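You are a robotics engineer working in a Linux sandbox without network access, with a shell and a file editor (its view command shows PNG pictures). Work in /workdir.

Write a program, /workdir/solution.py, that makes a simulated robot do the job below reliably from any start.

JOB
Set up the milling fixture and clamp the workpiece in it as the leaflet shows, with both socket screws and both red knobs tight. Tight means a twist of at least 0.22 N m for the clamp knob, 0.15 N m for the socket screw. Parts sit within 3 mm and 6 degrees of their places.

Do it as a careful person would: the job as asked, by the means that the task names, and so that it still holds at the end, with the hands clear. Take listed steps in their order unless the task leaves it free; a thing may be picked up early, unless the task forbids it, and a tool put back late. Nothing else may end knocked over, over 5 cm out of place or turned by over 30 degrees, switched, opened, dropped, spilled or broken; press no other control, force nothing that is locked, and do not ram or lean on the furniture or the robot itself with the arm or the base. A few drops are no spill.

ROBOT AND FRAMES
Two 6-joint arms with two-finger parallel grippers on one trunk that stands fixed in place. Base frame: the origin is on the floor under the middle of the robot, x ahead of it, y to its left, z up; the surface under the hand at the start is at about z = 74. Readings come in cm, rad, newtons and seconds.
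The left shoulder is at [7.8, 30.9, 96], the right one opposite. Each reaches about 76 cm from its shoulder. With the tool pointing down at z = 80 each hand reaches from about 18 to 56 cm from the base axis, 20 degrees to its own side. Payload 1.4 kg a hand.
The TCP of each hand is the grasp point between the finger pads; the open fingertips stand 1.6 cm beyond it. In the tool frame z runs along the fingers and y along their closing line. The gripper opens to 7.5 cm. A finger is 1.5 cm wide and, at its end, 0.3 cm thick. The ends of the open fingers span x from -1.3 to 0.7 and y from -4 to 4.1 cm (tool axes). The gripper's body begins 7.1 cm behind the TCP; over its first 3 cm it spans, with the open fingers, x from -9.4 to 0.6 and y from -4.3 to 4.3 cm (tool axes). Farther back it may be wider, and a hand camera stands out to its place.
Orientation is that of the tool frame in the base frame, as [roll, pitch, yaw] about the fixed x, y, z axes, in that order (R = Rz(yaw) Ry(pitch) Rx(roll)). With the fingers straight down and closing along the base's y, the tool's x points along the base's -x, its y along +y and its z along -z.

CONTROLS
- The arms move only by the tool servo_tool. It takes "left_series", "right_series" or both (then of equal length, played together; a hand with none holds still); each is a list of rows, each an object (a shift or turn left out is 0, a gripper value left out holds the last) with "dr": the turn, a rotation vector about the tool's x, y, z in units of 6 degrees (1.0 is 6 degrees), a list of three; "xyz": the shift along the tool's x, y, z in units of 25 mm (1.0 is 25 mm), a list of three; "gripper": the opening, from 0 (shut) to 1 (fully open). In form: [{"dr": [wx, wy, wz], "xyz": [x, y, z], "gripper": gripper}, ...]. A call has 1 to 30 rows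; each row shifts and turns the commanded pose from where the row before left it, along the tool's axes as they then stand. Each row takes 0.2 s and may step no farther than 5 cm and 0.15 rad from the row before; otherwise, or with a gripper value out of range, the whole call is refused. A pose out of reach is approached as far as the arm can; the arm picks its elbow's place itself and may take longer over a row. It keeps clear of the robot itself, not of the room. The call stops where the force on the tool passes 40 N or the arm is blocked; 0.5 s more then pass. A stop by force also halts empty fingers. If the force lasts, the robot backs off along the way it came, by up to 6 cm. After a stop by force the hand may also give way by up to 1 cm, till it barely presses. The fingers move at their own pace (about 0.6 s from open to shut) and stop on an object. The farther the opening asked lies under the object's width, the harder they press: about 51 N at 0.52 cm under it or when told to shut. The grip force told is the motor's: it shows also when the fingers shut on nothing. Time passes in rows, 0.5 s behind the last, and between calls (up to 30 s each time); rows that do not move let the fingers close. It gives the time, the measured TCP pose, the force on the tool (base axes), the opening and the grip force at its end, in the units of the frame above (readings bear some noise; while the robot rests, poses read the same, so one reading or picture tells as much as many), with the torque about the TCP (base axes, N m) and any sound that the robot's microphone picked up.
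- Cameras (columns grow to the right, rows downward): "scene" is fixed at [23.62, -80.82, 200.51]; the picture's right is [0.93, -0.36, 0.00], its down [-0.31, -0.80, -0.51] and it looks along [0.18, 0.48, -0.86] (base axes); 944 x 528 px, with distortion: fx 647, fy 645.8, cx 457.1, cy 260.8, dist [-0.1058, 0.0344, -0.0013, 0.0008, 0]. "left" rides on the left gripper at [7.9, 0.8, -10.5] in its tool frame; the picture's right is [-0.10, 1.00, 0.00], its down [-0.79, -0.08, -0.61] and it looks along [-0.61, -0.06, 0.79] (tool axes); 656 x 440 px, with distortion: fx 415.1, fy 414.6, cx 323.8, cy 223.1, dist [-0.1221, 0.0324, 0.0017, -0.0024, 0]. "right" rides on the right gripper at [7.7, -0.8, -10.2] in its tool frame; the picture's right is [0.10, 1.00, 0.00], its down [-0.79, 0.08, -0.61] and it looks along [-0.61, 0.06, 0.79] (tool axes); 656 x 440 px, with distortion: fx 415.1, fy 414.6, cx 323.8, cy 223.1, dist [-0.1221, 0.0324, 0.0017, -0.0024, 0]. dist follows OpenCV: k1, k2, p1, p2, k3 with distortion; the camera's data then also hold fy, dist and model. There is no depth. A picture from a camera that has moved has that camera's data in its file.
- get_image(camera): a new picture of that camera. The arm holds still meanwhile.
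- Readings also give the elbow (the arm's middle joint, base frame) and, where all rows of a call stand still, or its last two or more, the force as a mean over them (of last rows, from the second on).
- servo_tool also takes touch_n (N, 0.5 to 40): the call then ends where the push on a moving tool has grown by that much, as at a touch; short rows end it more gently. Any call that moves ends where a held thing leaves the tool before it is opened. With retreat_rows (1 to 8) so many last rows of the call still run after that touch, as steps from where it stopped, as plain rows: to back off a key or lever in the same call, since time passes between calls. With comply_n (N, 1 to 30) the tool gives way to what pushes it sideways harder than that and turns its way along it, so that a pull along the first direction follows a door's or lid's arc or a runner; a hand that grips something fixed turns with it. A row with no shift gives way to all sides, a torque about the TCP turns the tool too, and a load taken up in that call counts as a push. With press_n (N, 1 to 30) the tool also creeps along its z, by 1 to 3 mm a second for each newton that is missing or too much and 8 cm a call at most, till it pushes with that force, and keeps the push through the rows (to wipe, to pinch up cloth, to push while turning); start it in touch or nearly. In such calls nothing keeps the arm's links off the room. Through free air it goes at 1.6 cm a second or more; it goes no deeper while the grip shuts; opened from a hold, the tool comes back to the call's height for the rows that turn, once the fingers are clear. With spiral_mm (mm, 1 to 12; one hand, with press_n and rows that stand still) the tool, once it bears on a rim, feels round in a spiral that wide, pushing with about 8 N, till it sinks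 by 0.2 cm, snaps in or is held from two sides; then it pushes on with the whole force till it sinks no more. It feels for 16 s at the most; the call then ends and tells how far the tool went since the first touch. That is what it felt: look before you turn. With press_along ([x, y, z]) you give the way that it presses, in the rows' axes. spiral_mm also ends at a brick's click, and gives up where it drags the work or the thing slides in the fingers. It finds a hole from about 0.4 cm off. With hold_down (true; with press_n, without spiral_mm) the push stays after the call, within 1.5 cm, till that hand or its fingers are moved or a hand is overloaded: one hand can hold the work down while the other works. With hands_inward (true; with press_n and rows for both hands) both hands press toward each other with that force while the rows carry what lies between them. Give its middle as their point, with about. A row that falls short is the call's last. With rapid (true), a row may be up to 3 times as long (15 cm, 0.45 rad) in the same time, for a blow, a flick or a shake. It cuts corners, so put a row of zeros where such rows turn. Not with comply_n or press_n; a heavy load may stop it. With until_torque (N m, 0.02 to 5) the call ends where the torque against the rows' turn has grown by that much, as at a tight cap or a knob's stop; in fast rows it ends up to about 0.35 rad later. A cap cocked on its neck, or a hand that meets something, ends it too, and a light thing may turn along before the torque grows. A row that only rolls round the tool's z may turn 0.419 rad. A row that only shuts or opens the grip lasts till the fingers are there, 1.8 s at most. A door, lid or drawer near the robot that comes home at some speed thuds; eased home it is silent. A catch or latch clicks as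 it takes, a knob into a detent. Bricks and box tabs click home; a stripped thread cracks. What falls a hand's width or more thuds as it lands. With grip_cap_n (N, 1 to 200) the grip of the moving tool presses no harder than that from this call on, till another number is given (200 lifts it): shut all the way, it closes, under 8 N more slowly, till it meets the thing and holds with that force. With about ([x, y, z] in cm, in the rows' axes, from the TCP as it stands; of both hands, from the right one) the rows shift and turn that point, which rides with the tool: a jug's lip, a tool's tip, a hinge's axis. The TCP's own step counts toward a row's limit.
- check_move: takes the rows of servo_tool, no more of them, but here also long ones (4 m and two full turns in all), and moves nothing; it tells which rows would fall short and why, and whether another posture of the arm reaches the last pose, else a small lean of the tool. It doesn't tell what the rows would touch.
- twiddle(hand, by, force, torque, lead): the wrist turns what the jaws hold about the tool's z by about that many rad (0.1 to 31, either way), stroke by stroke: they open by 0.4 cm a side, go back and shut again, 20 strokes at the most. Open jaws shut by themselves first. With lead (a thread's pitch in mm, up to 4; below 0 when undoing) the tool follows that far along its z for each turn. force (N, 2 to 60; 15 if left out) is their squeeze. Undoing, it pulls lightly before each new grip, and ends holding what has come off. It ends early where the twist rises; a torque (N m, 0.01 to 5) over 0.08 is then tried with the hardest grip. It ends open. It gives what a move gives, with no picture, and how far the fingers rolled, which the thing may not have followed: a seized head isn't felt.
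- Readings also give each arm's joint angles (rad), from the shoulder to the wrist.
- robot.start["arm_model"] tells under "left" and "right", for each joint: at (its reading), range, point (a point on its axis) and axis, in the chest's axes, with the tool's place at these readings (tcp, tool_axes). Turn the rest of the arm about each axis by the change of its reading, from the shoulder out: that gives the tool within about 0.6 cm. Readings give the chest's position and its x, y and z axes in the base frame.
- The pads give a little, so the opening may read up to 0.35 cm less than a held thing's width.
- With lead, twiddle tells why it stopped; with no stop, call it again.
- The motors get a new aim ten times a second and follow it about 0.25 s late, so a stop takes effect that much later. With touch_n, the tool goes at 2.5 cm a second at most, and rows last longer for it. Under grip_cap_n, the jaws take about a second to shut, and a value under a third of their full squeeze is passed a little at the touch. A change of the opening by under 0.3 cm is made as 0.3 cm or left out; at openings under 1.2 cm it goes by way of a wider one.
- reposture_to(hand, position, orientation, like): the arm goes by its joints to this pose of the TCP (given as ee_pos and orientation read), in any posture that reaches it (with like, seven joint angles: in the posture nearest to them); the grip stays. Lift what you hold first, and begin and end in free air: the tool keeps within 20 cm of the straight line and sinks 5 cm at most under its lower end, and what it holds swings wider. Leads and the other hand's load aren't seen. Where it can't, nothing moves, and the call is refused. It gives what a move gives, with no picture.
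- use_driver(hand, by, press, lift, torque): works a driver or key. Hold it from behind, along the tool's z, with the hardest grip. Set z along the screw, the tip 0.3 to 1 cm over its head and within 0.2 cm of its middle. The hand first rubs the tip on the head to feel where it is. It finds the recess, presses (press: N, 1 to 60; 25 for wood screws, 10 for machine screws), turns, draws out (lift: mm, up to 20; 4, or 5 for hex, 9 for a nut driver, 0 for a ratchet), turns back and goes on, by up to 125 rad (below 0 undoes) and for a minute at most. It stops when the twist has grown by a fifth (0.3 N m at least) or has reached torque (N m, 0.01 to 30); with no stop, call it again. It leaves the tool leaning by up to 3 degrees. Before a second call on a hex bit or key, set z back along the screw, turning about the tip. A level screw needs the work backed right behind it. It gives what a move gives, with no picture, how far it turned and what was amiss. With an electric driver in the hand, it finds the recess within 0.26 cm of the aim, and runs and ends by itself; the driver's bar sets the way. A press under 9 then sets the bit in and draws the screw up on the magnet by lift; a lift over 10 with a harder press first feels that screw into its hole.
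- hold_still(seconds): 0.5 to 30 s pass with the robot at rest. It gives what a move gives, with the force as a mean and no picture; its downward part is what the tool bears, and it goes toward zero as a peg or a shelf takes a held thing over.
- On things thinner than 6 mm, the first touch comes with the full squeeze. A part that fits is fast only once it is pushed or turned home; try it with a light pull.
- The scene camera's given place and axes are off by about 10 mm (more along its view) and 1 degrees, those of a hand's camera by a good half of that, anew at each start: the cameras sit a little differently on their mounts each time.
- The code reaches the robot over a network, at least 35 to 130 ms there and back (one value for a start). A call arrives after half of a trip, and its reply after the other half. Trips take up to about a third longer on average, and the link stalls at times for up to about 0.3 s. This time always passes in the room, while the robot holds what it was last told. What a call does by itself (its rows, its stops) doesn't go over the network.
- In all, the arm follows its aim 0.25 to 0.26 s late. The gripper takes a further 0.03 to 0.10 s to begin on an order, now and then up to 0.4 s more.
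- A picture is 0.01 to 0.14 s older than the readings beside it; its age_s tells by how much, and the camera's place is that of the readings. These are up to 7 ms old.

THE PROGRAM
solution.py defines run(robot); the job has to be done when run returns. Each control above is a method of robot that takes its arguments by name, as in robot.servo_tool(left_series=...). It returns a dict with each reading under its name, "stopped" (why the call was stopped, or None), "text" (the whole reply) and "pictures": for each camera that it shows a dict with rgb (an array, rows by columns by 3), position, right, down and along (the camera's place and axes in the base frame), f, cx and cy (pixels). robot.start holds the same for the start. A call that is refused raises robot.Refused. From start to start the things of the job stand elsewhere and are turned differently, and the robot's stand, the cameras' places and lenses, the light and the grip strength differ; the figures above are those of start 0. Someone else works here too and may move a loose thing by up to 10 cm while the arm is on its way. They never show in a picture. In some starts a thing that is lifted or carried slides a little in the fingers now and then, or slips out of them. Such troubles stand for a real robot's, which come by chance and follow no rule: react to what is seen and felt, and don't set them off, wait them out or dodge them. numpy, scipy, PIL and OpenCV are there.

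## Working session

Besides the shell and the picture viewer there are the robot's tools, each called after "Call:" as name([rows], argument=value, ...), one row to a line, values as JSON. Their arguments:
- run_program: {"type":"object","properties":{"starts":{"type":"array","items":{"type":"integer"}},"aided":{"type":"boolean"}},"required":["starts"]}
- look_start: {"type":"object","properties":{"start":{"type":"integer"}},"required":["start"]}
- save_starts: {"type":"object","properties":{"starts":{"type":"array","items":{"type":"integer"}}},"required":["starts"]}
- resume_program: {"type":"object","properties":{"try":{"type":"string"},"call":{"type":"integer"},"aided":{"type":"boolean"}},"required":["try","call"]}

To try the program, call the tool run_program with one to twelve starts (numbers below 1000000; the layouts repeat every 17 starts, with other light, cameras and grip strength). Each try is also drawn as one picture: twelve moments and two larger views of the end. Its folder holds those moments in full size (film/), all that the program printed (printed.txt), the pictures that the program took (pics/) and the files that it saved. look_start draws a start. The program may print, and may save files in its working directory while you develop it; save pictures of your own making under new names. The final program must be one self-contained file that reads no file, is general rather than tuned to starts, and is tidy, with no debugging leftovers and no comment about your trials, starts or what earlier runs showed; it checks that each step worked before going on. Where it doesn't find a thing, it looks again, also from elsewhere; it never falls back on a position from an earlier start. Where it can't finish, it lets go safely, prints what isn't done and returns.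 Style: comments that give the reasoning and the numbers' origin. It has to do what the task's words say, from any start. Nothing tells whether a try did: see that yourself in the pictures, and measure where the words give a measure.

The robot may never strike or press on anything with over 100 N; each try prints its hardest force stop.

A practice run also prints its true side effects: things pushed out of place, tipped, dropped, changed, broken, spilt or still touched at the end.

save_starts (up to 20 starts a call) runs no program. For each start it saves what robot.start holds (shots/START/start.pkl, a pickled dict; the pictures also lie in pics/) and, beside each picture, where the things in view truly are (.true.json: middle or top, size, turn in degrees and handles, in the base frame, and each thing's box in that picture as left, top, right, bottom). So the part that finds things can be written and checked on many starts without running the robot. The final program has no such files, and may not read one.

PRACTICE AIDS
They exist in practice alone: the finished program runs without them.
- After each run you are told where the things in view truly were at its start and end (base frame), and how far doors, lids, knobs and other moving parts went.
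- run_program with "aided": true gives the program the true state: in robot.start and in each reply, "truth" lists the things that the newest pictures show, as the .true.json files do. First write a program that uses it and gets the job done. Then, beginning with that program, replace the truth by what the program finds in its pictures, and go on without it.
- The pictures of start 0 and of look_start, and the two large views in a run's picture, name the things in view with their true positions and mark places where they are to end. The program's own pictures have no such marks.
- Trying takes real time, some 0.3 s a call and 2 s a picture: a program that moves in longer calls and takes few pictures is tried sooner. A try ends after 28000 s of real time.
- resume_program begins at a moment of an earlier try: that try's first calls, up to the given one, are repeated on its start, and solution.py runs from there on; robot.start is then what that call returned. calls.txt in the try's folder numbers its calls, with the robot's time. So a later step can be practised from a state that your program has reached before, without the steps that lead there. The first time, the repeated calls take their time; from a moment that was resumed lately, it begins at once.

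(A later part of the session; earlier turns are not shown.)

```bash
cd /workdir && cat dev/src/72_grips.py dev/src/75_cell.py dev/src/78_moves.py
```

```text
# --------------------------------------------------------------------------- ways to hold a part

class Grips:
    """Ways to pinch a shape across one width: tool poses in the shape's frame, and their costs.

    The pads close along the y axis of `frame` and touch the shape within the ranges `x` and
    `z` there. The wider the touch is spread, the better the grip resists twisting.
    """

    def __init__(self, shape, width, x, z, frame=np.eye(4), grams=0, extra=0):
        self.shape, self.width = shape, width
        touch = corners(np.linspace(*x, int((x[1] - x[0]) / .2) + 1), [0], np.linspace(*z, 13))
        anchors = corners(np.linspace(*x, int((x[1] - x[0]) / 1.6) // 2 * 2 + 3)[1:-1], [0], [max(np.mean(z), z[1] - .8)])
        steepest = 180 if len(shape.rests) > 1 and shape.folds in (0, 6) else 66
        R = turn(1, rad(np.arange(-steepest, min(steepest + 1, 180), 6.))) @ DOWN
        if shape.folds == 1:
            R = np.concatenate([R, turn(2, np.pi) @ R])
        # The anchor lies on the finger's last 1.3 cm.
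        spots = corners((-.5, -.25, 0, .25, .5) if x[1] - x[0] < 1 else (-.4, 0, .4), [0], (1.45, 1.3, 1.1, .9, .6, .3))
        poses = (pose(anchors[:, None, None], R[:, None]) @ pose(-spots)).reshape(-1, 4, 4)
        on = apply(inv(poses), touch)
        inside = np.min([1.6 - on[..., 2], on[..., 2] + 1, FINGER_EDGE - on[..., 0], (on[..., 0] - on[..., 2] + 2.3) * .7], 0)
        weight = np.clip(inside / .3, 0, 1) + 1e-6
        middle = weight @ touch / weight.sum(1)[:, None]
        spread = np.sqrt((weight * norm(touch - middle[:, None]) ** 2).sum(1) / weight.sum(1))
        hanging = abs(middle[:, 0])
        cost = extra + (.5 + (.03 + grams / 1500) * hanging) / (spread + .05) + 1 - np.minimum(weight.sum(1) / 12, 1)
        good = (spread > .09) & (weight.sum(1) > 3)
        self.poses, self.costs = frame @ poses[good], cost[good]


ACROSS = turn(2, np.pi / 2)
ALL_GRIPS = [*(Grips(shape, 1.6, (0, 0), (1.2, 2.4)) for shape in (BUTTON, PIN, BALL)),
             Grips(POST, 1.6, (0, 0), (1.2, 4.2)), Grips(PIN, 1, (0, 0), (2.4, 3.4), extra=2),
             Grips(SCREW, 1.3, (0, 0), (2.2, 3)), Grips(WASHER, 2.2, (0, 0), (0, .8)),
             Grips(KNOB, 3.2, (-.8, .8), (1.2, 2.2)), Grips(STRAP, 2.4, (-4.1, 3.1), (0, 1.2)),
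             Grips(BLOCK, 2.4, (-3, 3), (0, 1.6)), Grips(BLOCK, 6, (-1.2, 1.2), (0, 1.6), pose(R=ACROSS)),
             Grips(WORKPIECE, 5.6, (-5.6, 5.6), (0, 1.8), grams=280),
             # What lies across the arm's way can be taken by its two ends.
             *(Grips(shape, shape.height, (-.2, .2), (-.25, .25), pose(shape.middle, shape.rests[1].T @ ACROSS), extra=1)
               for shape in (SCREW, BUTTON, PIN, POST, BALL))]
GRIPS = {shape: [grips for grips in ALL_GRIPS if grips.shape is shape] for shape in EXPECTED}


def twins(shape, T):
    """The poses that look like T. For a round thing that lies, the two with its y axis level."""
    if shape.folds or abs(T[2, 2]) > .9:
        count = shape.folds or 24
        return T @ pose(R=turn(2, np.arange(count) * 2 * np.pi / count))
    return T @ pose(R=turn(2, np.arctan2(T[2, 1], T[2, 0]) + np.array([0, np.pi])))


def cramp(arm, tools, balls, things):
    """The cost of too little room. The fingertips may come close to what lies flat under them."""
    X, radii = arm_balls(arm, arm.angles(tools), balls)
    tips = np.r_[balls[:, 2] > .9, np.zeros(len(radii) - len(balls), bool)]
    body = clearance(X[:, ~tips], radii[~tips], things, TABLE, 1.)
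    under = clearance(X[:, tips], radii[tips], things, TABLE, .4)
    beside = clearance(X[:, tips] + .3 * EZ, radii[tips], things, TABLE, .7)
    room = np.minimum(body + .15, beside + .3)
    return np.where((np.minimum(body, under) > .04) & (beside > .12), 1.5 * (1 / np.maximum(room, .1) - 1) + .05 / np.maximum(under, .04), np.inf)


def stances(arm, grips, T, gape, things, rises):
    """For each grip, the least cost of holding the part at T, and the twin of T that has it.

    The hand must have room there and `rises` over it, with the fingers up to `gape` wider
    than the part. The cost is infinite where it hasn't, and grows near limits and obstacles.
    Without `things` only the table counts, which is much quicker.
    """
    copies = twins(grips.shape, T)
    tools = copies[:, None] @ grips.poses
    balls = hand_balls(min(grips.width + gape, FULL_OPENING), grips.width)
    upward = tools[:1 if abs(T[2, 2]) > .9 else None, :, 2]
    low = (upward[..., :3] @ balls[:, :3].T - balls[:, 3]).min(-1) + upward[..., 3] - TABLE
    cost = np.full(tools.shape[:2], np.inf)
    twin, grip = np.nonzero((abs(tools[..., 2, 1]) < .21) & (low > .04))
    slack = np.min([arm.slack(arm.angles(shifted(tools[twin, grip], rise * EZ))) for rise in rises], 0)
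    cost[twin, grip] = np.where(slack > .04, .12 / np.maximum(slack, .04), np.inf)
    for failed in arm.failures:
        cost += 1.5 * (norm((tools - failed)[..., :3, :].reshape(*cost.shape, 12) * np.tile([1, 1, 1, .1], 3)) < .45)
    # From less than 28 degrees above, the camera tells distances poorly.
    cost += (np.maximum(.47 - tools[..., 2, :3] @ unit(arm.eye[:3, 3] - 1.3 * EZ), 0) / .2) ** 2
    if things is None:
        cost += .05 / np.clip(low, .04, .4)
        return cost.min(0), copies[cost.argmin(0)]
    # Clearance takes the longest to work out: each grip's twins are tried best first, till one has room.
    best, chosen, every = np.full(cost.shape[1], np.inf), np.zeros(cost.shape[1], int), np.arange(cost.shape[1])
    for twin in cost.argsort(0):
        grip = np.nonzero(cost[twin, every] < best - .5)[0]
        if len(grip):
            twin = twin[grip]
            total = cost[twin, grip] + np.max([cramp(arm, shifted(tools[twin, grip], rise * EZ), balls, things)
                                               for rise in rises], 0)
            better = total < best[grip]
            best[grip[better]], chosen[grip[better]] = total[better], twin[better]
    return best, copies[chosen]


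class Seat(Thing):
    """A part's place. Coming down, the part meets its guide at the height `entry` and is let go
    at `release`. A threaded one then rests at `start`, and is screwed down from there."""

    def __init__(self, shape, place, z, entry, start=None, release=None, yaw=0):
        super().__init__(shape, pose(level(place, z), turn(2, rad(yaw))))
        self.entry, self.start = entry, start or z
        self.release = release or self.start
        # What is set down is pressed a little; what falls the last bit may be held that much too low.
        self.aim, self.lowest = (release, release - .4) if release else (self.start - .35, self.start)
        self.part, self.caught, self.turns = None, False, 0.

    def at(self, z):
        return shifted(self.T, EZ * (z - self.T[2, 3]))


def leaflet_steps():
    """The places, in the leaflet's order.

    The collars stand 1.2 cm high and carry the workpiece (1.8 cm), on which the straps
    (1.2 cm) and then the washers (0.8 cm) lie.
    """
    pegs = lambda shape, holes: [Seat(shape, hole, -1.2, 0) for hole in holes]
    return [[Seat(BLOCK, TAPPED_HOLES.mean(0), 0, 0, yaw=90)],
            [Seat(SCREW, hole, -.6, 1.6, start=-.1, release=.8) for hole in TAPPED_HOLES],
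            pegs(PIN, PIN_HOLES) + pegs(BUTTON, BUTTON_HOLES),
            pegs(BALL, BALL_HOLES) + pegs(POST, POST_HOLES),
            [Seat(WORKPIECE, (0, 0), 1.2, 2.7, yaw=90)],
            [Seat(STRAP, stud, 3, STUD_TOP, yaw=-90 * np.sign(stud[1])) for stud in STUDS],
            [Seat(WASHER, stud, 4.2, STUD_TOP, release=4.7) for stud in STUDS],
            [Seat(KNOB, stud, 5, STUD_TOP, start=5.72) for stud in STUDS]]


# --------------------------------------------------------------------------- the two arms at the table

FOLDED = -.1        # with the upper arm leaning farther back, the robot may find its own body in the way


class Cell:
    """The arms and what is known of their surroundings; moves them and takes pictures."""

    def __init__(self, robot):
        self.robot = robot
        self.random = np.random.default_rng(0)
        self.arms = [Arm(robot, side) for side in ("right", "left")]
        self.calibration = Calibration(self.arms)
        self.lens = {arm.side: View(arm, robot.start["pictures"][arm.side]) for arm in self.arms}
        self.plate = Thing(PLATE, pose())
        self.studs = [Thing(STUD, pose(level(place))) for place in STUDS]
        self.things = [self.plate, *self.studs]
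        self.surveyed = False
        self.working = None                 # the arm that is out over the table

    def other(self, arm):
        return self.arms[arm is self.arms[0]]

    def obstacles(self, arm, without=()):
        things = self.things if self.surveyed else [Thing(UNSEEN, arm.stand)]
        return [Thing(TRUNK, arm.stand)] + [thing for thing in things if thing not in without and thing is not arm.held]

    def body(self, arm):
        """An arm as an obstacle for the other one."""
        middles = np.linspace(*apply(arm.stand, arm.chain.joints(arm.q))[1:3], 4)
        pieces = [block("black", *zip(p - 5, p + 5)) for p in middles]
        return [Thing(Shape("arm", pieces), pose()), Thing(HAND, arm.tool())]

    def room(self, arm, q):
        """Clearance of the arm, with what it holds, at joint angles q (n x 6)."""
        balls = hand_balls(arm.opening)
        if arm.held:
            balls = np.vstack([balls, np.pad(apply(arm.grasp, arm.held.shape.skin), ((0, 0), (0, 1)))])
        return clearance(*arm_balls(arm, q, balls), self.obstacles(arm) + self.body(self.other(arm)))

    def way(self, arm, goal):
        """Joint angles that lead to the goal: straight over the things or, failing that, by some detour."""
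        room_at = functools.partial(self.room, arm)
        if (way := route(arm, arm.goal, goal, room_at)) is not None:
            return way
        for _ in range(40):
            via = arm.chain.raised((arm.goal + goal) / 2 + self.random.normal(0, .35, 6), 8.)
            if arm.slack(via) > .1 and via[1] > FOLDED and room_at(via[None])[0] > 2:
                legs = [route(arm, *ends, room_at) for ends in ((arm.goal, via), (via, goal))]
                if all(leg is not None for leg in legs):
                    return np.vstack(legs)
        raise NoWay("there is no free way for the arm")

    def travel(self, arm, goal):
        for _ in range(3):
            way = self.way(arm, goal)
            fading = np.exp(-norm(goal - arm.goal))     # what was learnt holds only near where it was
            arm.trim, arm.shift = arm.trim * fading, arm.shift * fading
            stopped = arm.follow(way)
            arm.resync()
            if not stopped:
                return
            LOG('TROUBLE travel stopped')
            arm.follow(arm.chain.raised(arm.goal, np.array([2., 4])))
            arm.resync()
        raise NoWay("the arm is stopped on its way")

    def park(self, arm):
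        """Put the hand beside the robot, where it is in nobody's way."""
        heading = 1.15 * arm.out
        place = arm.chain.base + 27 * np.array([np.cos(heading), np.sin(heading), 0]) + 4 * EZ
        self.travel(arm, arm.chain.angles(pose(place, attitude(heading, 0))))

    def go(self, arm, goal):
        """Travel, after the other arm has made room."""
        if self.working is not arm:
            if self.working:
                self.park(self.working)
            self.working = arm
        self.travel(arm, goal)

    def approach(self, arm, T):
        """Travel to just over a pose, since quick moves overshoot by a centimetre, and come down slowly."""
        self.go(arm, arm.chain.raised(arm.angles(T), 1.8))
        arm.slide(T)

    def viewpoints(self, arm, targets, distances, tilts, count=1500):
        """Random safe joint angles from which the camera faces one of the targets."""
        between = lambda low, high: self.random.uniform(low, high, count)
        target = targets[self.random.integers(len(targets), size=count)]
        outward = target - apply(arm.stand, [arm.chain.base])
        R = attitude(np.arctan2(outward[:, 1], outward[:, 0]) + between(-.9, .9), between(*tilts), between(-1.3, 1.3))
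        # The fingers cover the picture's lower half, so the target is put into the upper one.
        sight = unit(np.c_[between(-.25, .25), between(-.35, -.05), np.ones(count)]) * between(*distances)[:, None]
        sight = apply(arm.eye, sight)
        q = arm.angles(pose(target - (R @ sight[..., None])[..., 0], R))
        q = q[(arm.slack(q) > .1) & (q[:, 1] > FOLDED)]
        things = self.obstacles(arm)
        return q[clearance(*arm_balls(arm, q, hand_balls(arm.opening)), things, TABLE + 5) > 2] if len(q) else q

    def sees(self, arm, q, X):
        """Which points the camera would have in its picture, beside the fingers (n x m)."""
        lens = self.lens[arm.side]
        lens.opening = arm.opening
        return sample(lens.free(25), lens.pixels(apply(inv(arm.tool(q) @ arm.eye), X)), cv2.INTER_NEAREST) > 0

    def tour(self, arm, stops):
        """Take a picture at each of the joint angles, always going to the nearest next."""
        stops, views = list(stops), []
        while stops:
            with contextlib.suppress(NoWay):
                self.go(arm, stops.pop(int(np.argmin([abs(q - arm.goal).max() for q in stops]))))
                views.append(arm.look())
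        return views

    def overview(self, arm, spots, times, distances):
        """Pictures that show each of the spots several times, as far as the arm can see them."""
        spots = spots[norm(spots - apply(arm.stand, [arm.chain.base])) < 84]
        if not len(spots):
            return []
        q = self.viewpoints(arm, spots, distances, (-.6, .3), 4000)
        sight = (arm.tool(q) @ arm.eye)[:, None, :3, 3] - spots
        shown = self.sees(arm, q, spots) & (norm(sight) < distances[1] + 10) & (unit(sight)[..., 2] > .6)
        wanted, stops = np.full(len(spots), times), []
        while len(q) and (shown @ wanted).max() > min(5, len(spots) / 10):
            best = (shown @ wanted).argmax()
            stops.append(q[best])
            wanted = np.maximum(wanted - shown[best], 0)
            shown[abs(q - q[best]).max(1) < .25] = False
        return self.tour(arm, stops)

    def close_look(self, place, radius, elevation=1.4):
        """A picture of a place from nearby, from as nearly `elevation` rad over the horizon as can be."""
        X = place + np.vstack([radius * circle(8), [[0, 0, 0]]])
        options = []
        for arm in self.arms:
            q = self.viewpoints(arm, place[None], (14, 22), (-.8, .7), 3000)
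            q = q[self.sees(arm, q, X).all(1)] if len(q) else q
            if len(q):
                sight = (arm.tool(q) @ arm.eye)[:, :3, 3] - place
                cost = (3 * abs(np.arcsin(unit(sight)[:, 2]) - elevation) + .1 * norm(sight) + .3 * abs(q - arm.goal).max(1)
                        - .1 * self.sees(arm, q, level(HOLES[norm(level(HOLES) - place) < 12])).sum(1) + 2 * (arm is not self.working))
                for k in cost.argsort()[:12]:
                    hidden = np.any([thing.hides(place + sight[k], X) & (thing.distance(X) > .3) for thing in self.things], 0)
                    options.append((cost[k] + 3 * hidden.mean(), arm, q[k]))
        for _, arm, q in sorted(options, key=lambda option: option[0]):
            if views := self.tour(arm, [q]):
                return views[0]
        raise Trouble("a place can't be looked at")

    def learn_from(self, view):
        """Add a picture to the calibration, if the plate is found in it by its holes."""
        camera = match_holes(view)
        if camera is not None:
            camera, information, good, share = fit_camera(view, camera, PLATE_EDGES, (6, 6, 5, 4, 3, 3, 2, 2, 2), 1.8)
            if good > 90 and share > .55:
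                self.calibration.add(view, camera, information)
                return True
        return False

    def calibrate(self, arm, wanted=12):
        """Look at the plate from postures as different as can be."""
        edges = PLATE_EDGES[::4, :3]
        for _ in range(3):
            known = [arm.true(links) for links, _, _ in self.calibration.sights[arm.side]]
            missing = max(wanted - len(known), 8 - sum(q[1:4].sum() < 3.1 for q in known))
            if missing <= 0:
                return
            q = self.viewpoints(arm, level(HOLES[2:6]), (20, 38), (-.2, .8), 5000)
            q = q[self.sees(arm, q, edges).mean(1) > .7]
            stops = []
            for _ in range(missing):
                stops.append(q[norm(q[:, None] - np.array(known + stops + [arm.goal])).min(1).argmax()])
            for view in self.tour(arm, stops):
                self.learn_from(view)
            self.calibration.solve()
        if len(self.calibration.sights[arm.side]) < wanted // 2:
            raise Trouble("the plate can't be seen well enough")

    def get_bearings(self):
        """Take the overview and calibrate both arms; gives the overview's pictures."""
        for arm in sorted(self.arms, key=lambda arm: -arm.out * arm.tool()[1, 3]):
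            arm.grip(FULL_OPENING)
            self.park(arm)
        views = []
        for arm in self.arms:
            half = apply(arm.stand, corners(np.arange(22, 82, 3), arm.out * np.arange(-6, 72, 3), [74]))
            own = self.overview(arm, half, 2, (28, 46))
            self.calibration.tips[arm.side] = fingertip_pixels(own)
            if not sum(self.learn_from(view) for view in own) + len(views):
                raise Trouble("the plate isn't found")
            self.calibration.solve()
            self.calibrate(arm)
            arm.table = table_colour(own)
            views += own
        return views

    def search(self, middle, radius):
        """Look round a place for the things that are missing."""
        steps = np.arange(-radius, radius + 1, 2.5)
        spots = level(middle[:2], TABLE) + corners(steps, steps, [0])
        spots = spots[(norm(spots[:, :2] - middle[:2]) < radius + 1) & (abs(spots[:, :2] - TABLE_MIDDLE) < TABLE_HALF).all(1)]
        away = [norm(spots - apply(arm.stand, [arm.chain.base])) - 10 * (arm is self.working) for arm in self.arms]
        views = []
        for arm, own in sorted(zip(self.arms, (away[0] <= away[1], away[0] > away[1])), key=lambda x: x[0] is not self.working):
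            if own.any():
                arm.grip(FULL_OPENING)
                views += self.overview(arm, spots[own], 3, (20, 34))
        low, high = spots.min(0)[:2] - 2, spots.max(0)[:2] + 2
        self.things += survey(views, self.things, (low + high) / 2, (high - low) / 2)
        KEEP('search', (self, views, (low + high) / 2, (high - low) / 2))


# --------------------------------------------------------------------------- planning a part's way to its seat

TAKE_GAPE, LEAVE_GAPE = 1.4, .7     # how much wider than the part the fingers are, coming and going
RELAY_COST = 6.


def hover(shape, T):
    """How far over its grip the hand looks at a part: with the fingertips well over its top."""
    return max(3.5, np.ptp(apply(T, shape.points)[:, 2]) + 1.2)


class Stop:
    """A pose in which a part may be taken or left, with the cost of each arm's grips there."""

    def __init__(self, cell, shape, T, thing=None, seat=None):
        self.cell, self.shape, self.T, self.thing, self.seat = cell, shape, T, thing, seat
        self.rate(bool(thing or seat))

    def rate(self, exactly, without=()):
        gape, rises = TAKE_GAPE, np.array([0, .7, 1]) * hover(self.shape, self.T)
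        if self.seat:
            gape, rises = LEAVE_GAPE, np.linspace(0, self.seat.entry - self.T[2, 3] + 1, 3)
        rated = [stances(arm, grips, self.T, gape, self.cell.obstacles(arm, (self.thing, *without)) if exactly else None, rises)
                 for arm in self.cell.arms for grips in GRIPS[self.shape]]
        self.costs, self.twins = map(np.concatenate, zip(*rated))
        self.exact = exactly


class Move:
    """One arm takes a thing with one grip, and brings it to a stop."""

    def __init__(self, cell, source, index, target, cost):
        self.thing, self.seat, self.cost = source.thing, target.seat, cost
        self.start, self.end = source.twins[index], target.twins[index]
        for self.arm, grips in itertools.product(cell.arms, GRIPS[source.shape]):
            if index < len(grips.poses):
                self.width, self.grip = grips.width, grips.poses[index]
                return
            index -= len(grips.poses)


def free_spots(cell, shape, without):
    """Roomy places on the table: one handy for each arm, and two for both."""
    spots = corners(np.arange(-16, 18.), np.arange(-50, 51.), [TABLE + .5])
    room = np.min([thing.distance(spots) for thing in cell.obstacles(cell.arms[0], without)], 0) - shape.radius
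    awkward = [abs(norm((spots - apply(arm.stand, [arm.chain.base]))[:, :2]) - 39) for arm in cell.arms]
    chosen = []
    for bother in (*awkward, np.maximum(*awkward), np.maximum(*awkward)):
        rating = np.where(room > 1, np.minimum(room, 5) - .25 * np.maximum(bother, 3), -np.inf)
        chosen.append(level(spots[rating.argmax(), :2], TABLE))
        room[norm(spots - chosen[-1]) < 5] = 0
    return chosen


def plan(cell, seat, loose):
    """The first move of the cheapest way to get one of the loose things to a seat, or None.

    Where no single grip suits both ends, the part is put down in between, up to three times:
    for the other arm, or to be turned. Those stops are rated roughly until a plan uses them.
    """
    shape = seat.shape
    own = np.concatenate([grips.costs for _ in cell.arms for grips in GRIPS[shape]])
    # One that lies on the plate is in the way there, so it goes first.
    astray = [thing for thing in loose if cell.plate.distance(thing.middle[None])[0] < thing.middle[2]  + .1][:1]
    loose = astray or loose
    goal = Stop(cell, shape, seat.at(seat.lowest), *astray, seat=seat)
    sources, relays = [Stop(cell, shape, thing.T, thing) for thing in loose], []
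    if min((source.costs + own + goal.costs).min() for source in sources) > RELAY_COST + 7:
        relays = [Stop(cell, shape, shape.resting(R, spot)) for spot in free_spots(cell, shape, ())
                  for R in shape.attitudes(15)]
    stops = [goal] + relays
    # A part on a narrow foot is easily knocked over.
    toll = np.array([0] + [RELAY_COST + 3 * (stop.T[2, 2] > .9 and shape.pieces[0].half[0] < .6) + 5 * (shape is SCREW and stop.T[2, 2] > .9)
                           for stop in relays])
    while True:
        costs = np.array([stop.costs for stop in stops])
        onward, after = np.r_[0, np.full(len(relays), np.inf)], np.zeros(len(stops), int)
        for _ in range(4):
            leave = costs + (toll + onward)[:, None]        # the cost from leaving it there with each grip
            where, rest = leave.argmin(0), leave.min(0) + own
            grip = (costs + rest).argmin(1)
            onward[1:], after[1:] = (costs + rest).min(1)[1:], where[grip][1:]
        source = min(sources, key=lambda source: (source.costs + rest).min())
        index = (source.costs + rest).argmin()
        if np.isinf(cost := source.costs[index] + rest[index]):
            return None
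        chain = [where[index]]
        while chain[-1] and len(chain) < 5:
            chain.append(after[chain[-1]])
        rough = [stops[k] for k in chain if not stops[k].exact]
        if not rough:
            move = Move(cell, source, index, stops[chain[0]], cost)
            move.relays = len(chain) - 1
            return move
        for stop in rough:
            stop.rate(True, [source.thing])
```

```bash
cd /workdir && cat dev/src/80_hands.py dev/src/85_turn.py dev/src/90_job.py
```

```text
# --------------------------------------------------------------------------- taking and placing parts

def nearest_twin(shape, T, like):
    """Of the poses that look like T, the one that is turned least from `like`."""
    if shape.folds and not (shape is KNOB and T[2, 3] > 4):     # on its stud a knob may be turned anyhow
        copies = twins(shape, T)
        return copies[(copies[:, :3, :3] * like[:3, :3]).sum((1, 2)).argmax()]
    axis = np.cross(like[:3, 2], T[:3, 2])
    return pose(T[:3, 3], rot(unit(axis) * np.arctan2(norm(axis), like[:3, 2] @ T[:3, 2])) @ like[:3, :3])


def levelled(thing):
    """The thing's pose, turned about its middle into the nearest way in which it can rest."""
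    R = thing.T[:3, :3]
    if thing.shape.folds:
        up = max((rest[2] for rest in thing.shape.rests), key=lambda up: up @ R[2])
    else:
        height = min((rest[2, 2] for rest in thing.shape.rests), key=lambda z: abs(z - R[2, 2]))
        up = np.r_[unit(R[2, :2]) * np.sqrt(max(1 - height ** 2, 0)), height]
    axis = np.cross(R @ up, EZ)
    return about(thing.middle, rot(unit(axis) * np.arcsin(min(norm(axis), 1)))) @ thing.T


def at_height(view, thing, z):
    """A fitted thing's pose, levelled and moved along the line of sight till its underside is at z."""
    sight = thing.middle - view.camera[:3, 3]
    return shifted(levelled(thing), sight * (z + thing.shape.middle[2] - thing.middle[2]) / sight[2])


def believable(shape):
    """The least quality of a true fit; bare steel shows poorly."""
    return .33 if shape.colour == "steel" else .45


class Hands(Cell):
    """Takes loose parts and puts them down or into their seats."""

    def __init__(self, robot):
        super().__init__(robot)
        self.marks = list(self.studs)       # the things whose places are exact

    def others(self, thing):
        return [other for other in self.things if other is not thing]

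    def register(self, view, near):
        return register(view, self.marks, [other for other in self.others(self.plate) if other not in self.marks], near)

    def reach_down(self, arm, T):
        """From over a grip's pose, bring the open fingers down round the part."""
        tips = apply(T, [[0, 0, 1.3]])[0]
        now = lambda: apply(arm.tool(), [[0, 0, 1.3]])[0]
        over = shifted(T, EZ * (now()[2] - tips[2] - .4))
        for _ in range(3):
            if norm(gap(over, arm.tool())[:2]) > .25:
                arm.slide(over)
        arm.slide(shifted(T, .8 * EZ))
        arm.poise(T, tips, .6, .11, .05)
        for _ in range(3):
            if now()[2] > tips[2] + .12:
                arm.lower(now(), tips[2] - .05)

    def take(self, move):
        """Pick the move's thing up; False where it lies otherwise than the plan assumed."""
        arm, thing, shape = move.arm, move.thing, move.thing.shape
        arm.grip(move.width + TAKE_GAPE)
        height = hover(shape, move.start)
        self.approach(arm, shifted(move.start @ move.grip, height * EZ))
        view = arm.look()
        others = self.others(thing)
        if self.plate.distance(thing.middle[None])[0] < 5:
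            self.register(view, thing.middle)
        fits = recognise(view, thing, 2, support(thing.middle, others), others)
        quality, seen = fits[0]
        LOG('take', shape.name, arm.side, f'cost {move.cost:.1f} r{move.relays} lean {np.degrees(np.arccos(-arm.tool()[2,2])):.0f}', 'q', np.array([f[0] for f in fits[:3]]), 'off', seen.middle - thing.middle, view=view, things=[seen])
        if quality < believable(shape):
            self.look_for(thing)
            return False
        thing.T = levelled(seen)
        start = nearest_twin(shape, thing.T, move.start)
        off = gap(start, move.start)
        T = start @ move.grip
        if norm(off[:3]) > 1 or norm(off[3:]) > .2 or arm.slack(arm.angles(T)) < .025:
            return False
        self.reach_down(arm, T)
        miss = gap(inv(T) @ arm.tool(), np.eye(4))
        arm.grip(0)
        LOG('  grip miss', miss[:3], 'opening', arm.opening)
        if not move.width - .5 < arm.opening < move.width + .45:
            arm.failures.append(T)
            arm.grip(move.width + TAKE_GAPE)
            self.rise(arm, height)
            return False
        arm.held, arm.width = thing, move.width
        arm.grasp = inv(nudged(np.eye(4), miss * [1, 0, 1, 0, 1, 0])) @ inv(move.grip)
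        self.rise(arm, 3.5)
        return True

    def rise(self, arm, height):
        arm.goal = arm.q
        path = arm.line(shifted(arm.tool(), height * EZ), .6)
        if arm.slack(path).min() < .02:
            path = arm.chain.raised(arm.goal, np.linspace(0, height, 5)[1:])
        arm.follow(path)
        arm.resync()

    def inspect(self, arm, seat=None):
        """Look at the part in the hand and, over a seat, at the plate."""
        view, thing = arm.look(), arm.held
        thing.T = view.tool @ arm.grasp
        share, grasp = fit_in_hand(view, thing.shape, arm.grasp, in_front(view, thing, self.things))
        change = gap(grasp, arm.grasp) * [1, 1, 1, 57, 57, 57]
        if share > .4:
            arm.grasp = grasp
        thing.T = view.tool @ arm.grasp
        fit = self.register(view, seat.at(seat.entry)[:3, 3]) if seat else (0, 0)
        thing.T = view.tool @ arm.grasp
        LOG(f'  hand {share:.2f}', change[[0, 2, 4]], f'reg {fit[0]} {fit[1]:.2f}', arm.shift, 'at', thing.T[:3, 3] - seat.at(seat.entry)[:3, 3] if seat else '', view=view, things=[thing] + (self.marks if seat else []))
        return view

    def let_go(self, arm, height):
        """Open as wide as there is room for, so that the rising fingers don't brush the part."""
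        thing, arm.held = arm.held, None
        arm.step(np.zeros(6))
        tool, things = shifted(arm.tool(), .3 * EZ)[None], self.obstacles(arm, [thing])
        gapes = [gape for gape in (2.2, 1.4) if cramp(arm, tool, hand_balls(min(arm.width + gape, FULL_OPENING)), things)[0] < 2]
        arm.grip(arm.width + max(gapes, default=LEAVE_GAPE))
        self.rise(arm, height)

    def lay_down(self, move):
        arm, thing = move.arm, move.thing
        self.approach(arm, shifted(move.end @ inv(arm.grasp), 1.3 * EZ))
        self.inspect(arm)
        end = nearest_twin(thing.shape, move.end, thing.T)
        arm.poise(end @ inv(arm.grasp), end[:3, 3], .8, .3, .1)
        arm.lower(arm.part()[:3, 3], end[2, 3] - .4)
        thing.T = arm.part()
        LOG('  laid', gap(thing.T, end))
        thing.T = shifted(levelled(thing), EZ * (end[2, 3] - thing.T[2, 3]))
        self.let_go(arm, hover(thing.shape, thing.T))

    def line_up(self, arm, seat, place):
        """Poise the held part over a place; it is looked at again if it had far to go."""
        for _ in range(3):
            self.inspect(arm, seat)
            before = arm.part()
            # The arc slants. A screw takes it half and half, or it would drag the loose block along.
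            depth = .35 if seat.shape is SCREW else .1
            entry = nearest_twin(seat.shape, pose(level(place, seat.entry - depth), seat.T[:3, :3]), before)
            arm.poise(entry @ inv(arm.grasp), entry[:3, 3], .8, yaw=.012 if seat.shape.folds in (1, 2) else .05)
            LOG('  poise', *DEV['poise'])
            moved = gap(arm.part(), before)
            if norm(moved[:2]) < .8 and norm(moved[3:]) < .07:
                return

    def sink(self, arm, seat):
        """Lower the poised part into its guide; tells whether it is down."""
        height = lambda: arm.part()[2, 3]
        inside = lambda: height() < max(seat.entry - .35, seat.release + .3)
        arm.lower(arm.part()[:3, 3], max(seat.entry - .7, seat.aim))
        # On a rim, the part is rubbed round till it finds its way; so it is where it jams.
        for size in (.03, .045):
            LOG('  probe', arm.part()[:3, 3] - seat.at(seat.entry)[:3, 3], arm.force)
            if inside():
                break
            arm.wiggle(size)
        if not inside():
            return False
        if height() > seat.release + .15:
            arm.slide(shifted(arm.tool(), EZ * (seat.aim - height())), learn=False)
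            for size in (.04, .07):
                LOG('  down', arm.part()[:3, 3] - seat.at(seat.release)[:3, 3], arm.force)
                if height() < seat.release + .3 or seat.shape is SCREW:
                    break
                arm.wiggle(size)
        # A part that slides up between the fingers feels the same as one that goes in.
        self.inspect(arm)
        return height() < max(seat.entry - .25, seat.release + .45)

    def square_up(self, arm, seat):
        """Nothing guides the block. But once it stands on the plate, a picture tells its place exactly."""
        for _ in range(3):
            view, block = self.inspect(arm, seat), arm.held
            block.T = shifted(block.T, (at_height(view, block, 0) - levelled(block))[:3, 3])
            arm.grasp, goal = inv(view.tool) @ block.T, nearest_twin(BLOCK, seat.T, block.T)
            off = gap(block.T, goal)
            LOG('  square', off[:3], np.degrees(off[5]))
            if norm(off[:2]) < .11 and abs(off[5]) < rad(1.7):
                return
            self.rise(arm, 1)
            arm.poise(goal @ inv(arm.grasp), goal[:3, 3], .8, yaw=.012)
            arm.lower(arm.part()[:3, 3], seat.aim)

    def insert(self, move, place):
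        """Bring the held part down into its seat, whose guide is at `place`, and let it go."""
        arm, thing, seat = move.arm, move.thing, move.seat
        self.approach(arm, shifted(move.end, level(place, seat.entry + 1.4) - move.end[:3, 3]) @ inv(arm.grasp))
        for _ in range(5):
            self.line_up(arm, seat, place)
            if self.sink(arm, seat):
                break
            self.rise(arm, max(seat.entry + 1.1 - arm.part()[2, 3], .5))
        else:
            raise Trouble(f"the {thing.shape.name} won't go in")
        if seat.shape is BLOCK:
            self.square_up(arm, seat)
        for _ in range(3 * (norm(place - seat.T[:2, 3]) > .25)):      # the screw draws the block to its place
            if norm(off := level(seat.T[:2, 3] - arm.part()[:2, 3])) > .15:
                arm.slide(shifted(arm.tool(), off + EZ * (seat.release - arm.part()[2, 3])))
        thing.T = nearest_twin(thing.shape, seat.at(seat.start), arm.part())
        self.let_go(arm, seat.entry - seat.release + 2)

    def put_aside(self, move):
        """Lay the held part on the table, wherever its grip allows."""
        arm, shape, options = move.arm, move.thing.shape, []
        for spot, R in itertools.product(free_spots(self, shape, [move.thing]), list(shape.attitudes(30))):
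            for end in twins(shape, shape.resting(R, spot)):
                tool = end @ inv(arm.grasp)
                if arm.slack(arm.angles(tool)) > .1 and self.room(arm, arm.angles(shifted(tool, .3 * EZ))[None])[0] > .15:
                    options.append((norm(gap(tool, arm.tool()) * [.05, .05, 0, 1, 1, 1]), end))
        for _, move.end in sorted(options, key=lambda option: option[0])[:5]:
            with contextlib.suppress(NoWay):
                return self.lay_down(move)
        raise Trouble(f"there is nowhere to put the {shape.name}")

    def is_seated(self, seat, thing):
        """Whether pictures show the thing in its seat: one from where the hand is, in doubt two more.

        It is fitted at the seat's height, so one that stands too high shows as shifted. A guided
        part is either in its guide or far off; the block has only the pictures to go by.
        """
        shape, others, T = thing.shape, self.others(thing), thing.T
        for elevation in (1.4, 1.3, 1.2) if shape is BLOCK else (None, 1., .7):
            view = self.close_look(thing.middle, min(shape.radius, 4), elevation) if elevation else self.working.look()
            self.register(view, thing.middle)
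            quality, seen = recognise(view, Thing(shape, T), 0, (), others)[0]
            seen.T = at_height(view, seen, T[2, 3])
            off = gap(nearest_twin(shape, seen.T, T), T)
            LOG('  check', quality, off[:2], np.degrees(off[5]), view=view, things=[seen])
            if quality > believable(shape):
                thing.T = seen.T if shape in (BLOCK, STRAP) else T
                if norm(off[:2]) < (.25 if shape is BLOCK else .45) and (abs(off[5]) < rad(3.5) or shape.folds not in (1, 2)):
                    return True
                thing.T = seen.T
        if quality < believable(shape):
            self.look_for(thing)
        return False

    def locate_block(self, block):
        """See where the block lies on the plate; work on a screw may have pushed it."""
        view = self.close_look(block.middle, 4)
        self.register(view, block.middle)
        quality, seen = max((fit for fit in recognise(view, block, 2, [0], self.others(block)) if fit[1].T[2, 2] > .9),
                            key=lambda fit: fit[0])
        if quality > believable(BLOCK):
            block.T = at_height(view, seen, 0)
        LOG('  block', quality, block.T[:2, 3] - TAPPED_HOLES.mean(0), view=view, things=[block])

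    def look_for(self, thing):
        """Forget a thing that isn't where it was, and search as far as it may have been moved or have rolled."""
        self.things.remove(thing)
        self.search(thing.middle, 12)
# --------------------------------------------------------------------------- screwing down

PITCH = .125                                # M8
TURNS = {SCREW: 4, KNOB: 5.8}               # from the thread's start till the part bears
TIGHT = {SCREW: .15, KNOB: .22}             # N m, as the task asks
RUNNING = .06                               # N m that the wrist's own friction shows while it rolls
WIDEST = {SCREW: 1.3, KNOB: 3.6}
HEADINGS = rad(np.arange(180, -180, -6))    # clockwise, seen from above


def turning_grip(place, lean):
    """A tool pose on the upright axis through a place, with the lowest finger corner at its height."""
    R = attitude(0, lean)
    T = pose(place - R @ [np.clip(lean * .7, -.3, .3), 0, 1.2], R)
    return shifted(T, EZ * (place[2] - apply(T, [[.7 if lean >= 0 else -.7, 0, 1.6]])[0, 2]))


def swept(place, tool, angles):
    """A tool pose turned about the upright axis through a place."""
    return np.array([about(place, R) for R in turn(2, angles)]) @ tool


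def longest_run(good):
    """The first and last heading of the longest stretch over which `good` holds; it is circular."""
    first = good.argmin()
    runs = [list(run) for ok, run in itertools.groupby(range(first, first + len(good)), lambda k: good[k % len(good)]) if ok]
    return HEADINGS[0] + (HEADINGS[1] - HEADINGS[0]) * np.array(max(runs, key=len, default=[0]))[[0, -1]]


class Turner(Hands):
    """Turns screws and knobs in strokes. The hand may lean: it swings round their axis as a whole."""

    def sweep(self, arm, seat, tool, drop=0.):
        """The headings between which the hand can swing round a seat's part, there and `drop` cm lower."""
        balls = hand_balls(WIDEST[seat.shape] + TAKE_GAPE, WIDEST[seat.shape] - .4 * (seat.shape is KNOB))
        tools = swept(seat.T[:3, 3], tool, HEADINGS)
        good = np.min([arm.slack(arm.angles(shifted(tools, z * EZ))) for z in (1.5, -drop)], 0) > .08
        if good.any():
            good[good] = cramp(arm, shifted(tools[good], -drop * EZ), balls, self.obstacles(arm, [seat.part])) < 2.5
        return longest_run(good)

    def best_sweep(self, seat, z, drop):
        """The arm, its first pose and the angle of the longest stroke, with the fingertips at the height z."""
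        options = []
        for arm, lean in itertools.product(self.arms, rad(np.arange(-24, 43, 6))):
            tool = turning_grip(level(seat.T[:2, 3], z), lean)
            first, last = self.sweep(arm, seat, tool, drop)
            options.append(((first - last) * (1 - .4 * abs(lean - .1)) * (1 + .1 * (arm is self.working)),
                            arm, swept(seat.T[:3, 3], tool, [first])[0], first - last))
        _, arm, tool, angle = max(options, key=lambda option: option[0])
        if angle < .3:
            raise Trouble(f"there is no room to turn the {seat.shape.name}")
        return arm, tool, angle

    def stroke(self, arm, seat, angle, press=0.):
        """Swing the hand clockwise round a seat, its aim `press` cm too low; gives the twists felt (N m).

        The robot's own stop on torque is misled by the arm's friction, so the twist is read
        between short pieces. It grows by 0.75 N m a radian once the part bears. Fingers slip
        on a screw's head at about 0.3 N m; a knob is left when it has 1.5 times what is asked.
        """
        place, tool, arm.goal = seat.T[:3, 3], shifted(arm.tool(), -press * EZ), arm.q
        done, twists = 0, [0]
        while done < angle - .05 and not (seat.shape is KNOB and twists[-1] > 1.5 * TIGHT[KNOB]):
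            piece = min(angle - done, 2 if seat.turns < TURNS[seat.shape] - 1 else .4 if seat.shape is KNOB else .8)
            if arm.follow(arm.angles(swept(place, tool, -done - np.linspace(0, piece, int(piece / .115) + 2)[1:]))):
                break
            done += piece
            seat.turns += seat.caught * piece / (2 * np.pi)
            twists.append(arm.torque[2] + np.cross(arm.tool()[:3, 3] - place, arm.force)[2] / 100 - RUNNING)
        return twists

    def has_caught(self, arm):
        """Try with a light pull whether the thread has taken the part in the hand."""
        before = arm.tool()
        arm.slide(shifted(before, .7 * EZ), learn=False)
        rise = arm.tool()[2, 3] - before[2, 3]
        LOG('  pull', rise, arm.force)
        arm.slide(shifted(before, -.1 * EZ), learn=False)
        return rise < .25

    def screw_in(self, seat, home=True):
        """Turn a seat's screw or knob till its thread has caught and, with `home`, till it is tight."""
        shape, place = seat.shape, seat.T[:3, 3]
        # The fingertips follow the knob's rim down. They keep off the block while it can still swing.
        z, drop = (seat.start + 1, seat.start - place[2]) if shape is KNOB else (BLOCK.height + (.2 if home else .65), 0)
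        arm, first, angle = self.best_sweep(seat, z, drop)
        LOG('sweep', shape.name, arm.side, f'{np.degrees(angle):.0f} lean {np.degrees(np.arccos(-first[2,2])):.0f}')
        arm.grip(WIDEST[shape] + TAKE_GAPE)
        self.approach(arm, shifted(first, 2 * EZ))
        self.register(arm.look(), place + z * EZ)
        twists, misses = [0, 0], 0
        while True:
            tool = shifted(first, -min(seat.turns * PITCH, drop) * EZ)
            self.reach_down(arm, tool)
            held = -.7 < arm.grip(0) - WIDEST[shape] < .2
            swung = lambda: wrap(-gap(arm.tool(), tool)[5] - 2.5) + 2.5
            if held and not seat.caught:
                self.stroke(arm, seat, min(angle, 1.6), .4)
                seat.caught = self.has_caught(arm)
            if held and seat.caught and home:
                twists += (own := self.stroke(arm, seat, angle - swung()))
                LOG(f'  stroke {seat.turns:.1f} o {arm.opening:.2f}', np.array(own[1:]))
            misses += not (held and seat.caught and arm.opening > .5)
            twist = sorted(twists)[-1 if shape is KNOB else -2]     # slipping fingers give a rougher reading
            finished = twist > 1.5 * TIGHT[KNOB] if shape is KNOB else twist > 1.3 * TIGHT[SCREW] if home else seat.caught
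            arm.step(np.zeros(6))
            arm.grip(WIDEST[shape] + TAKE_GAPE)
            if finished or misses > 7 or seat.turns > 2 * TURNS[shape]:
                break
            self.rise(arm, .9)
            arm.follow(arm.angles(swept(place, shifted(tool, .9 * EZ), np.linspace(-swung(), 0, int(abs(swung()) / .125) + 2))))
            if not held:
                self.register(arm.look(), place + z * EZ)
        self.rise(arm, 3)
        if not seat.caught or home and twist < TIGHT[shape]:
            raise Trouble(f"the {shape.name} " + ("isn't tight" if seat.caught else "doesn't catch its thread"))
        if home:
            seat.part.T = seat.T
# --------------------------------------------------------------------------- the job

class Job(Turner):
    def __init__(self, robot):
        super().__init__(robot)
        self.seats = [seat for step in leaflet_steps() for seat in step]
        self.done = []                      # the seats whose parts are in and, if threaded, tight

    def loose(self, shape):
        return [thing for thing in self.things if thing.shape is shape and all(seat.part is not thing for seat in self.seats)]

    def look_around(self):
        views = self.get_bearings()
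        KEEP('views', (self, views))
        self.things.append(find_leaflet(views))
        self.things += survey(views, self.things, TABLE_MIDDLE, TABLE_HALF)
        self.surveyed = True

    def guide(self, seat):
        """Where a part has to enter: a screw at the block's hole, as that lies."""
        if seat.shape is not SCREW:
            return seat.T[:2, 3]
        holes = apply(self.seats[0].part.T, level(np.array(BLOCK.holes)[:, :2]))
        return holes[norm(holes - seat.T[:3, 3]).argmin(), :2]

    def next_move(self, seat):
        for _ in range(2):
            if not self.loose(seat.shape):
                self.search(TABLE_MIDDLE, 70)
        if not self.loose(seat.shape):
            raise Trouble(f"no {seat.shape.name} is found")
        move = plan(self, seat, self.loose(seat.shape))
        if move is None:
            raise Trouble(f"the {seat.shape.name} is out of reach")
        return move

    def carry_out(self, move):
        """Make a move; tells whether that has filled its seat."""
        arm, thing = move.arm, move.thing
        try:
            try:
                if not self.take(move):
                    return False
                if not move.seat:
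                    self.lay_down(move)
                    return False
                self.insert(move, self.guide(move.seat))
            except Dropped:
                raise
            except Trouble as trouble:
                LOG('TROUBLE', trouble)
                arm.failures.append((move.end if arm.held else move.start) @ move.grip)
                self.rise(arm, 2)
                if arm.held:
                    self.put_aside(move)
                return False
        except Dropped as trouble:
            LOG('TROUBLE', trouble)
            thing.T, arm.held = arm.part(), None
            self.rise(arm, 3)
            self.look_for(thing)
            return False
        return self.is_seated(move.seat, thing)

    def fill(self, seat):
        for _ in range(16):
            move = self.next_move(seat)
            if self.carry_out(move):
                seat.part = move.thing
                if seat.shape in (PIN, BUTTON, POST, WORKPIECE):
                    self.marks.append(move.thing)
                return
        raise Trouble(f"the {seat.shape.name} couldn't be fitted")

    def work(self):
        """The leaflet's steps. One screw alone would let the block swing, so both are started before either is tight."""
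        for seat in self.seats:
            if seat.part:
                continue
            checkpoint(self, seat.shape.name)
            try:
                self.fill(seat)
            except Trouble as trouble:
                if not DEV.get('skip') or seat.shape in (BLOCK, WORKPIECE, STRAP): raise
                LOG('SKIP', trouble); print('SKIP', trouble)
                continue
            if seat.shape not in TIGHT:
                self.done.append(seat)
            elif seat is self.seats[1]:
                self.screw_in(seat, home=False)
                self.locate_block(self.seats[0].part)
            else:
                for threaded in [seat] + self.seats[1:2] * (seat.shape is SCREW):
                    checkpoint(self, 'turn')
                    self.screw_in(threaded)
                    self.done.append(threaded)

    def stand_clear(self):
        arm = self.working
        if arm:
            self.park(arm)
```

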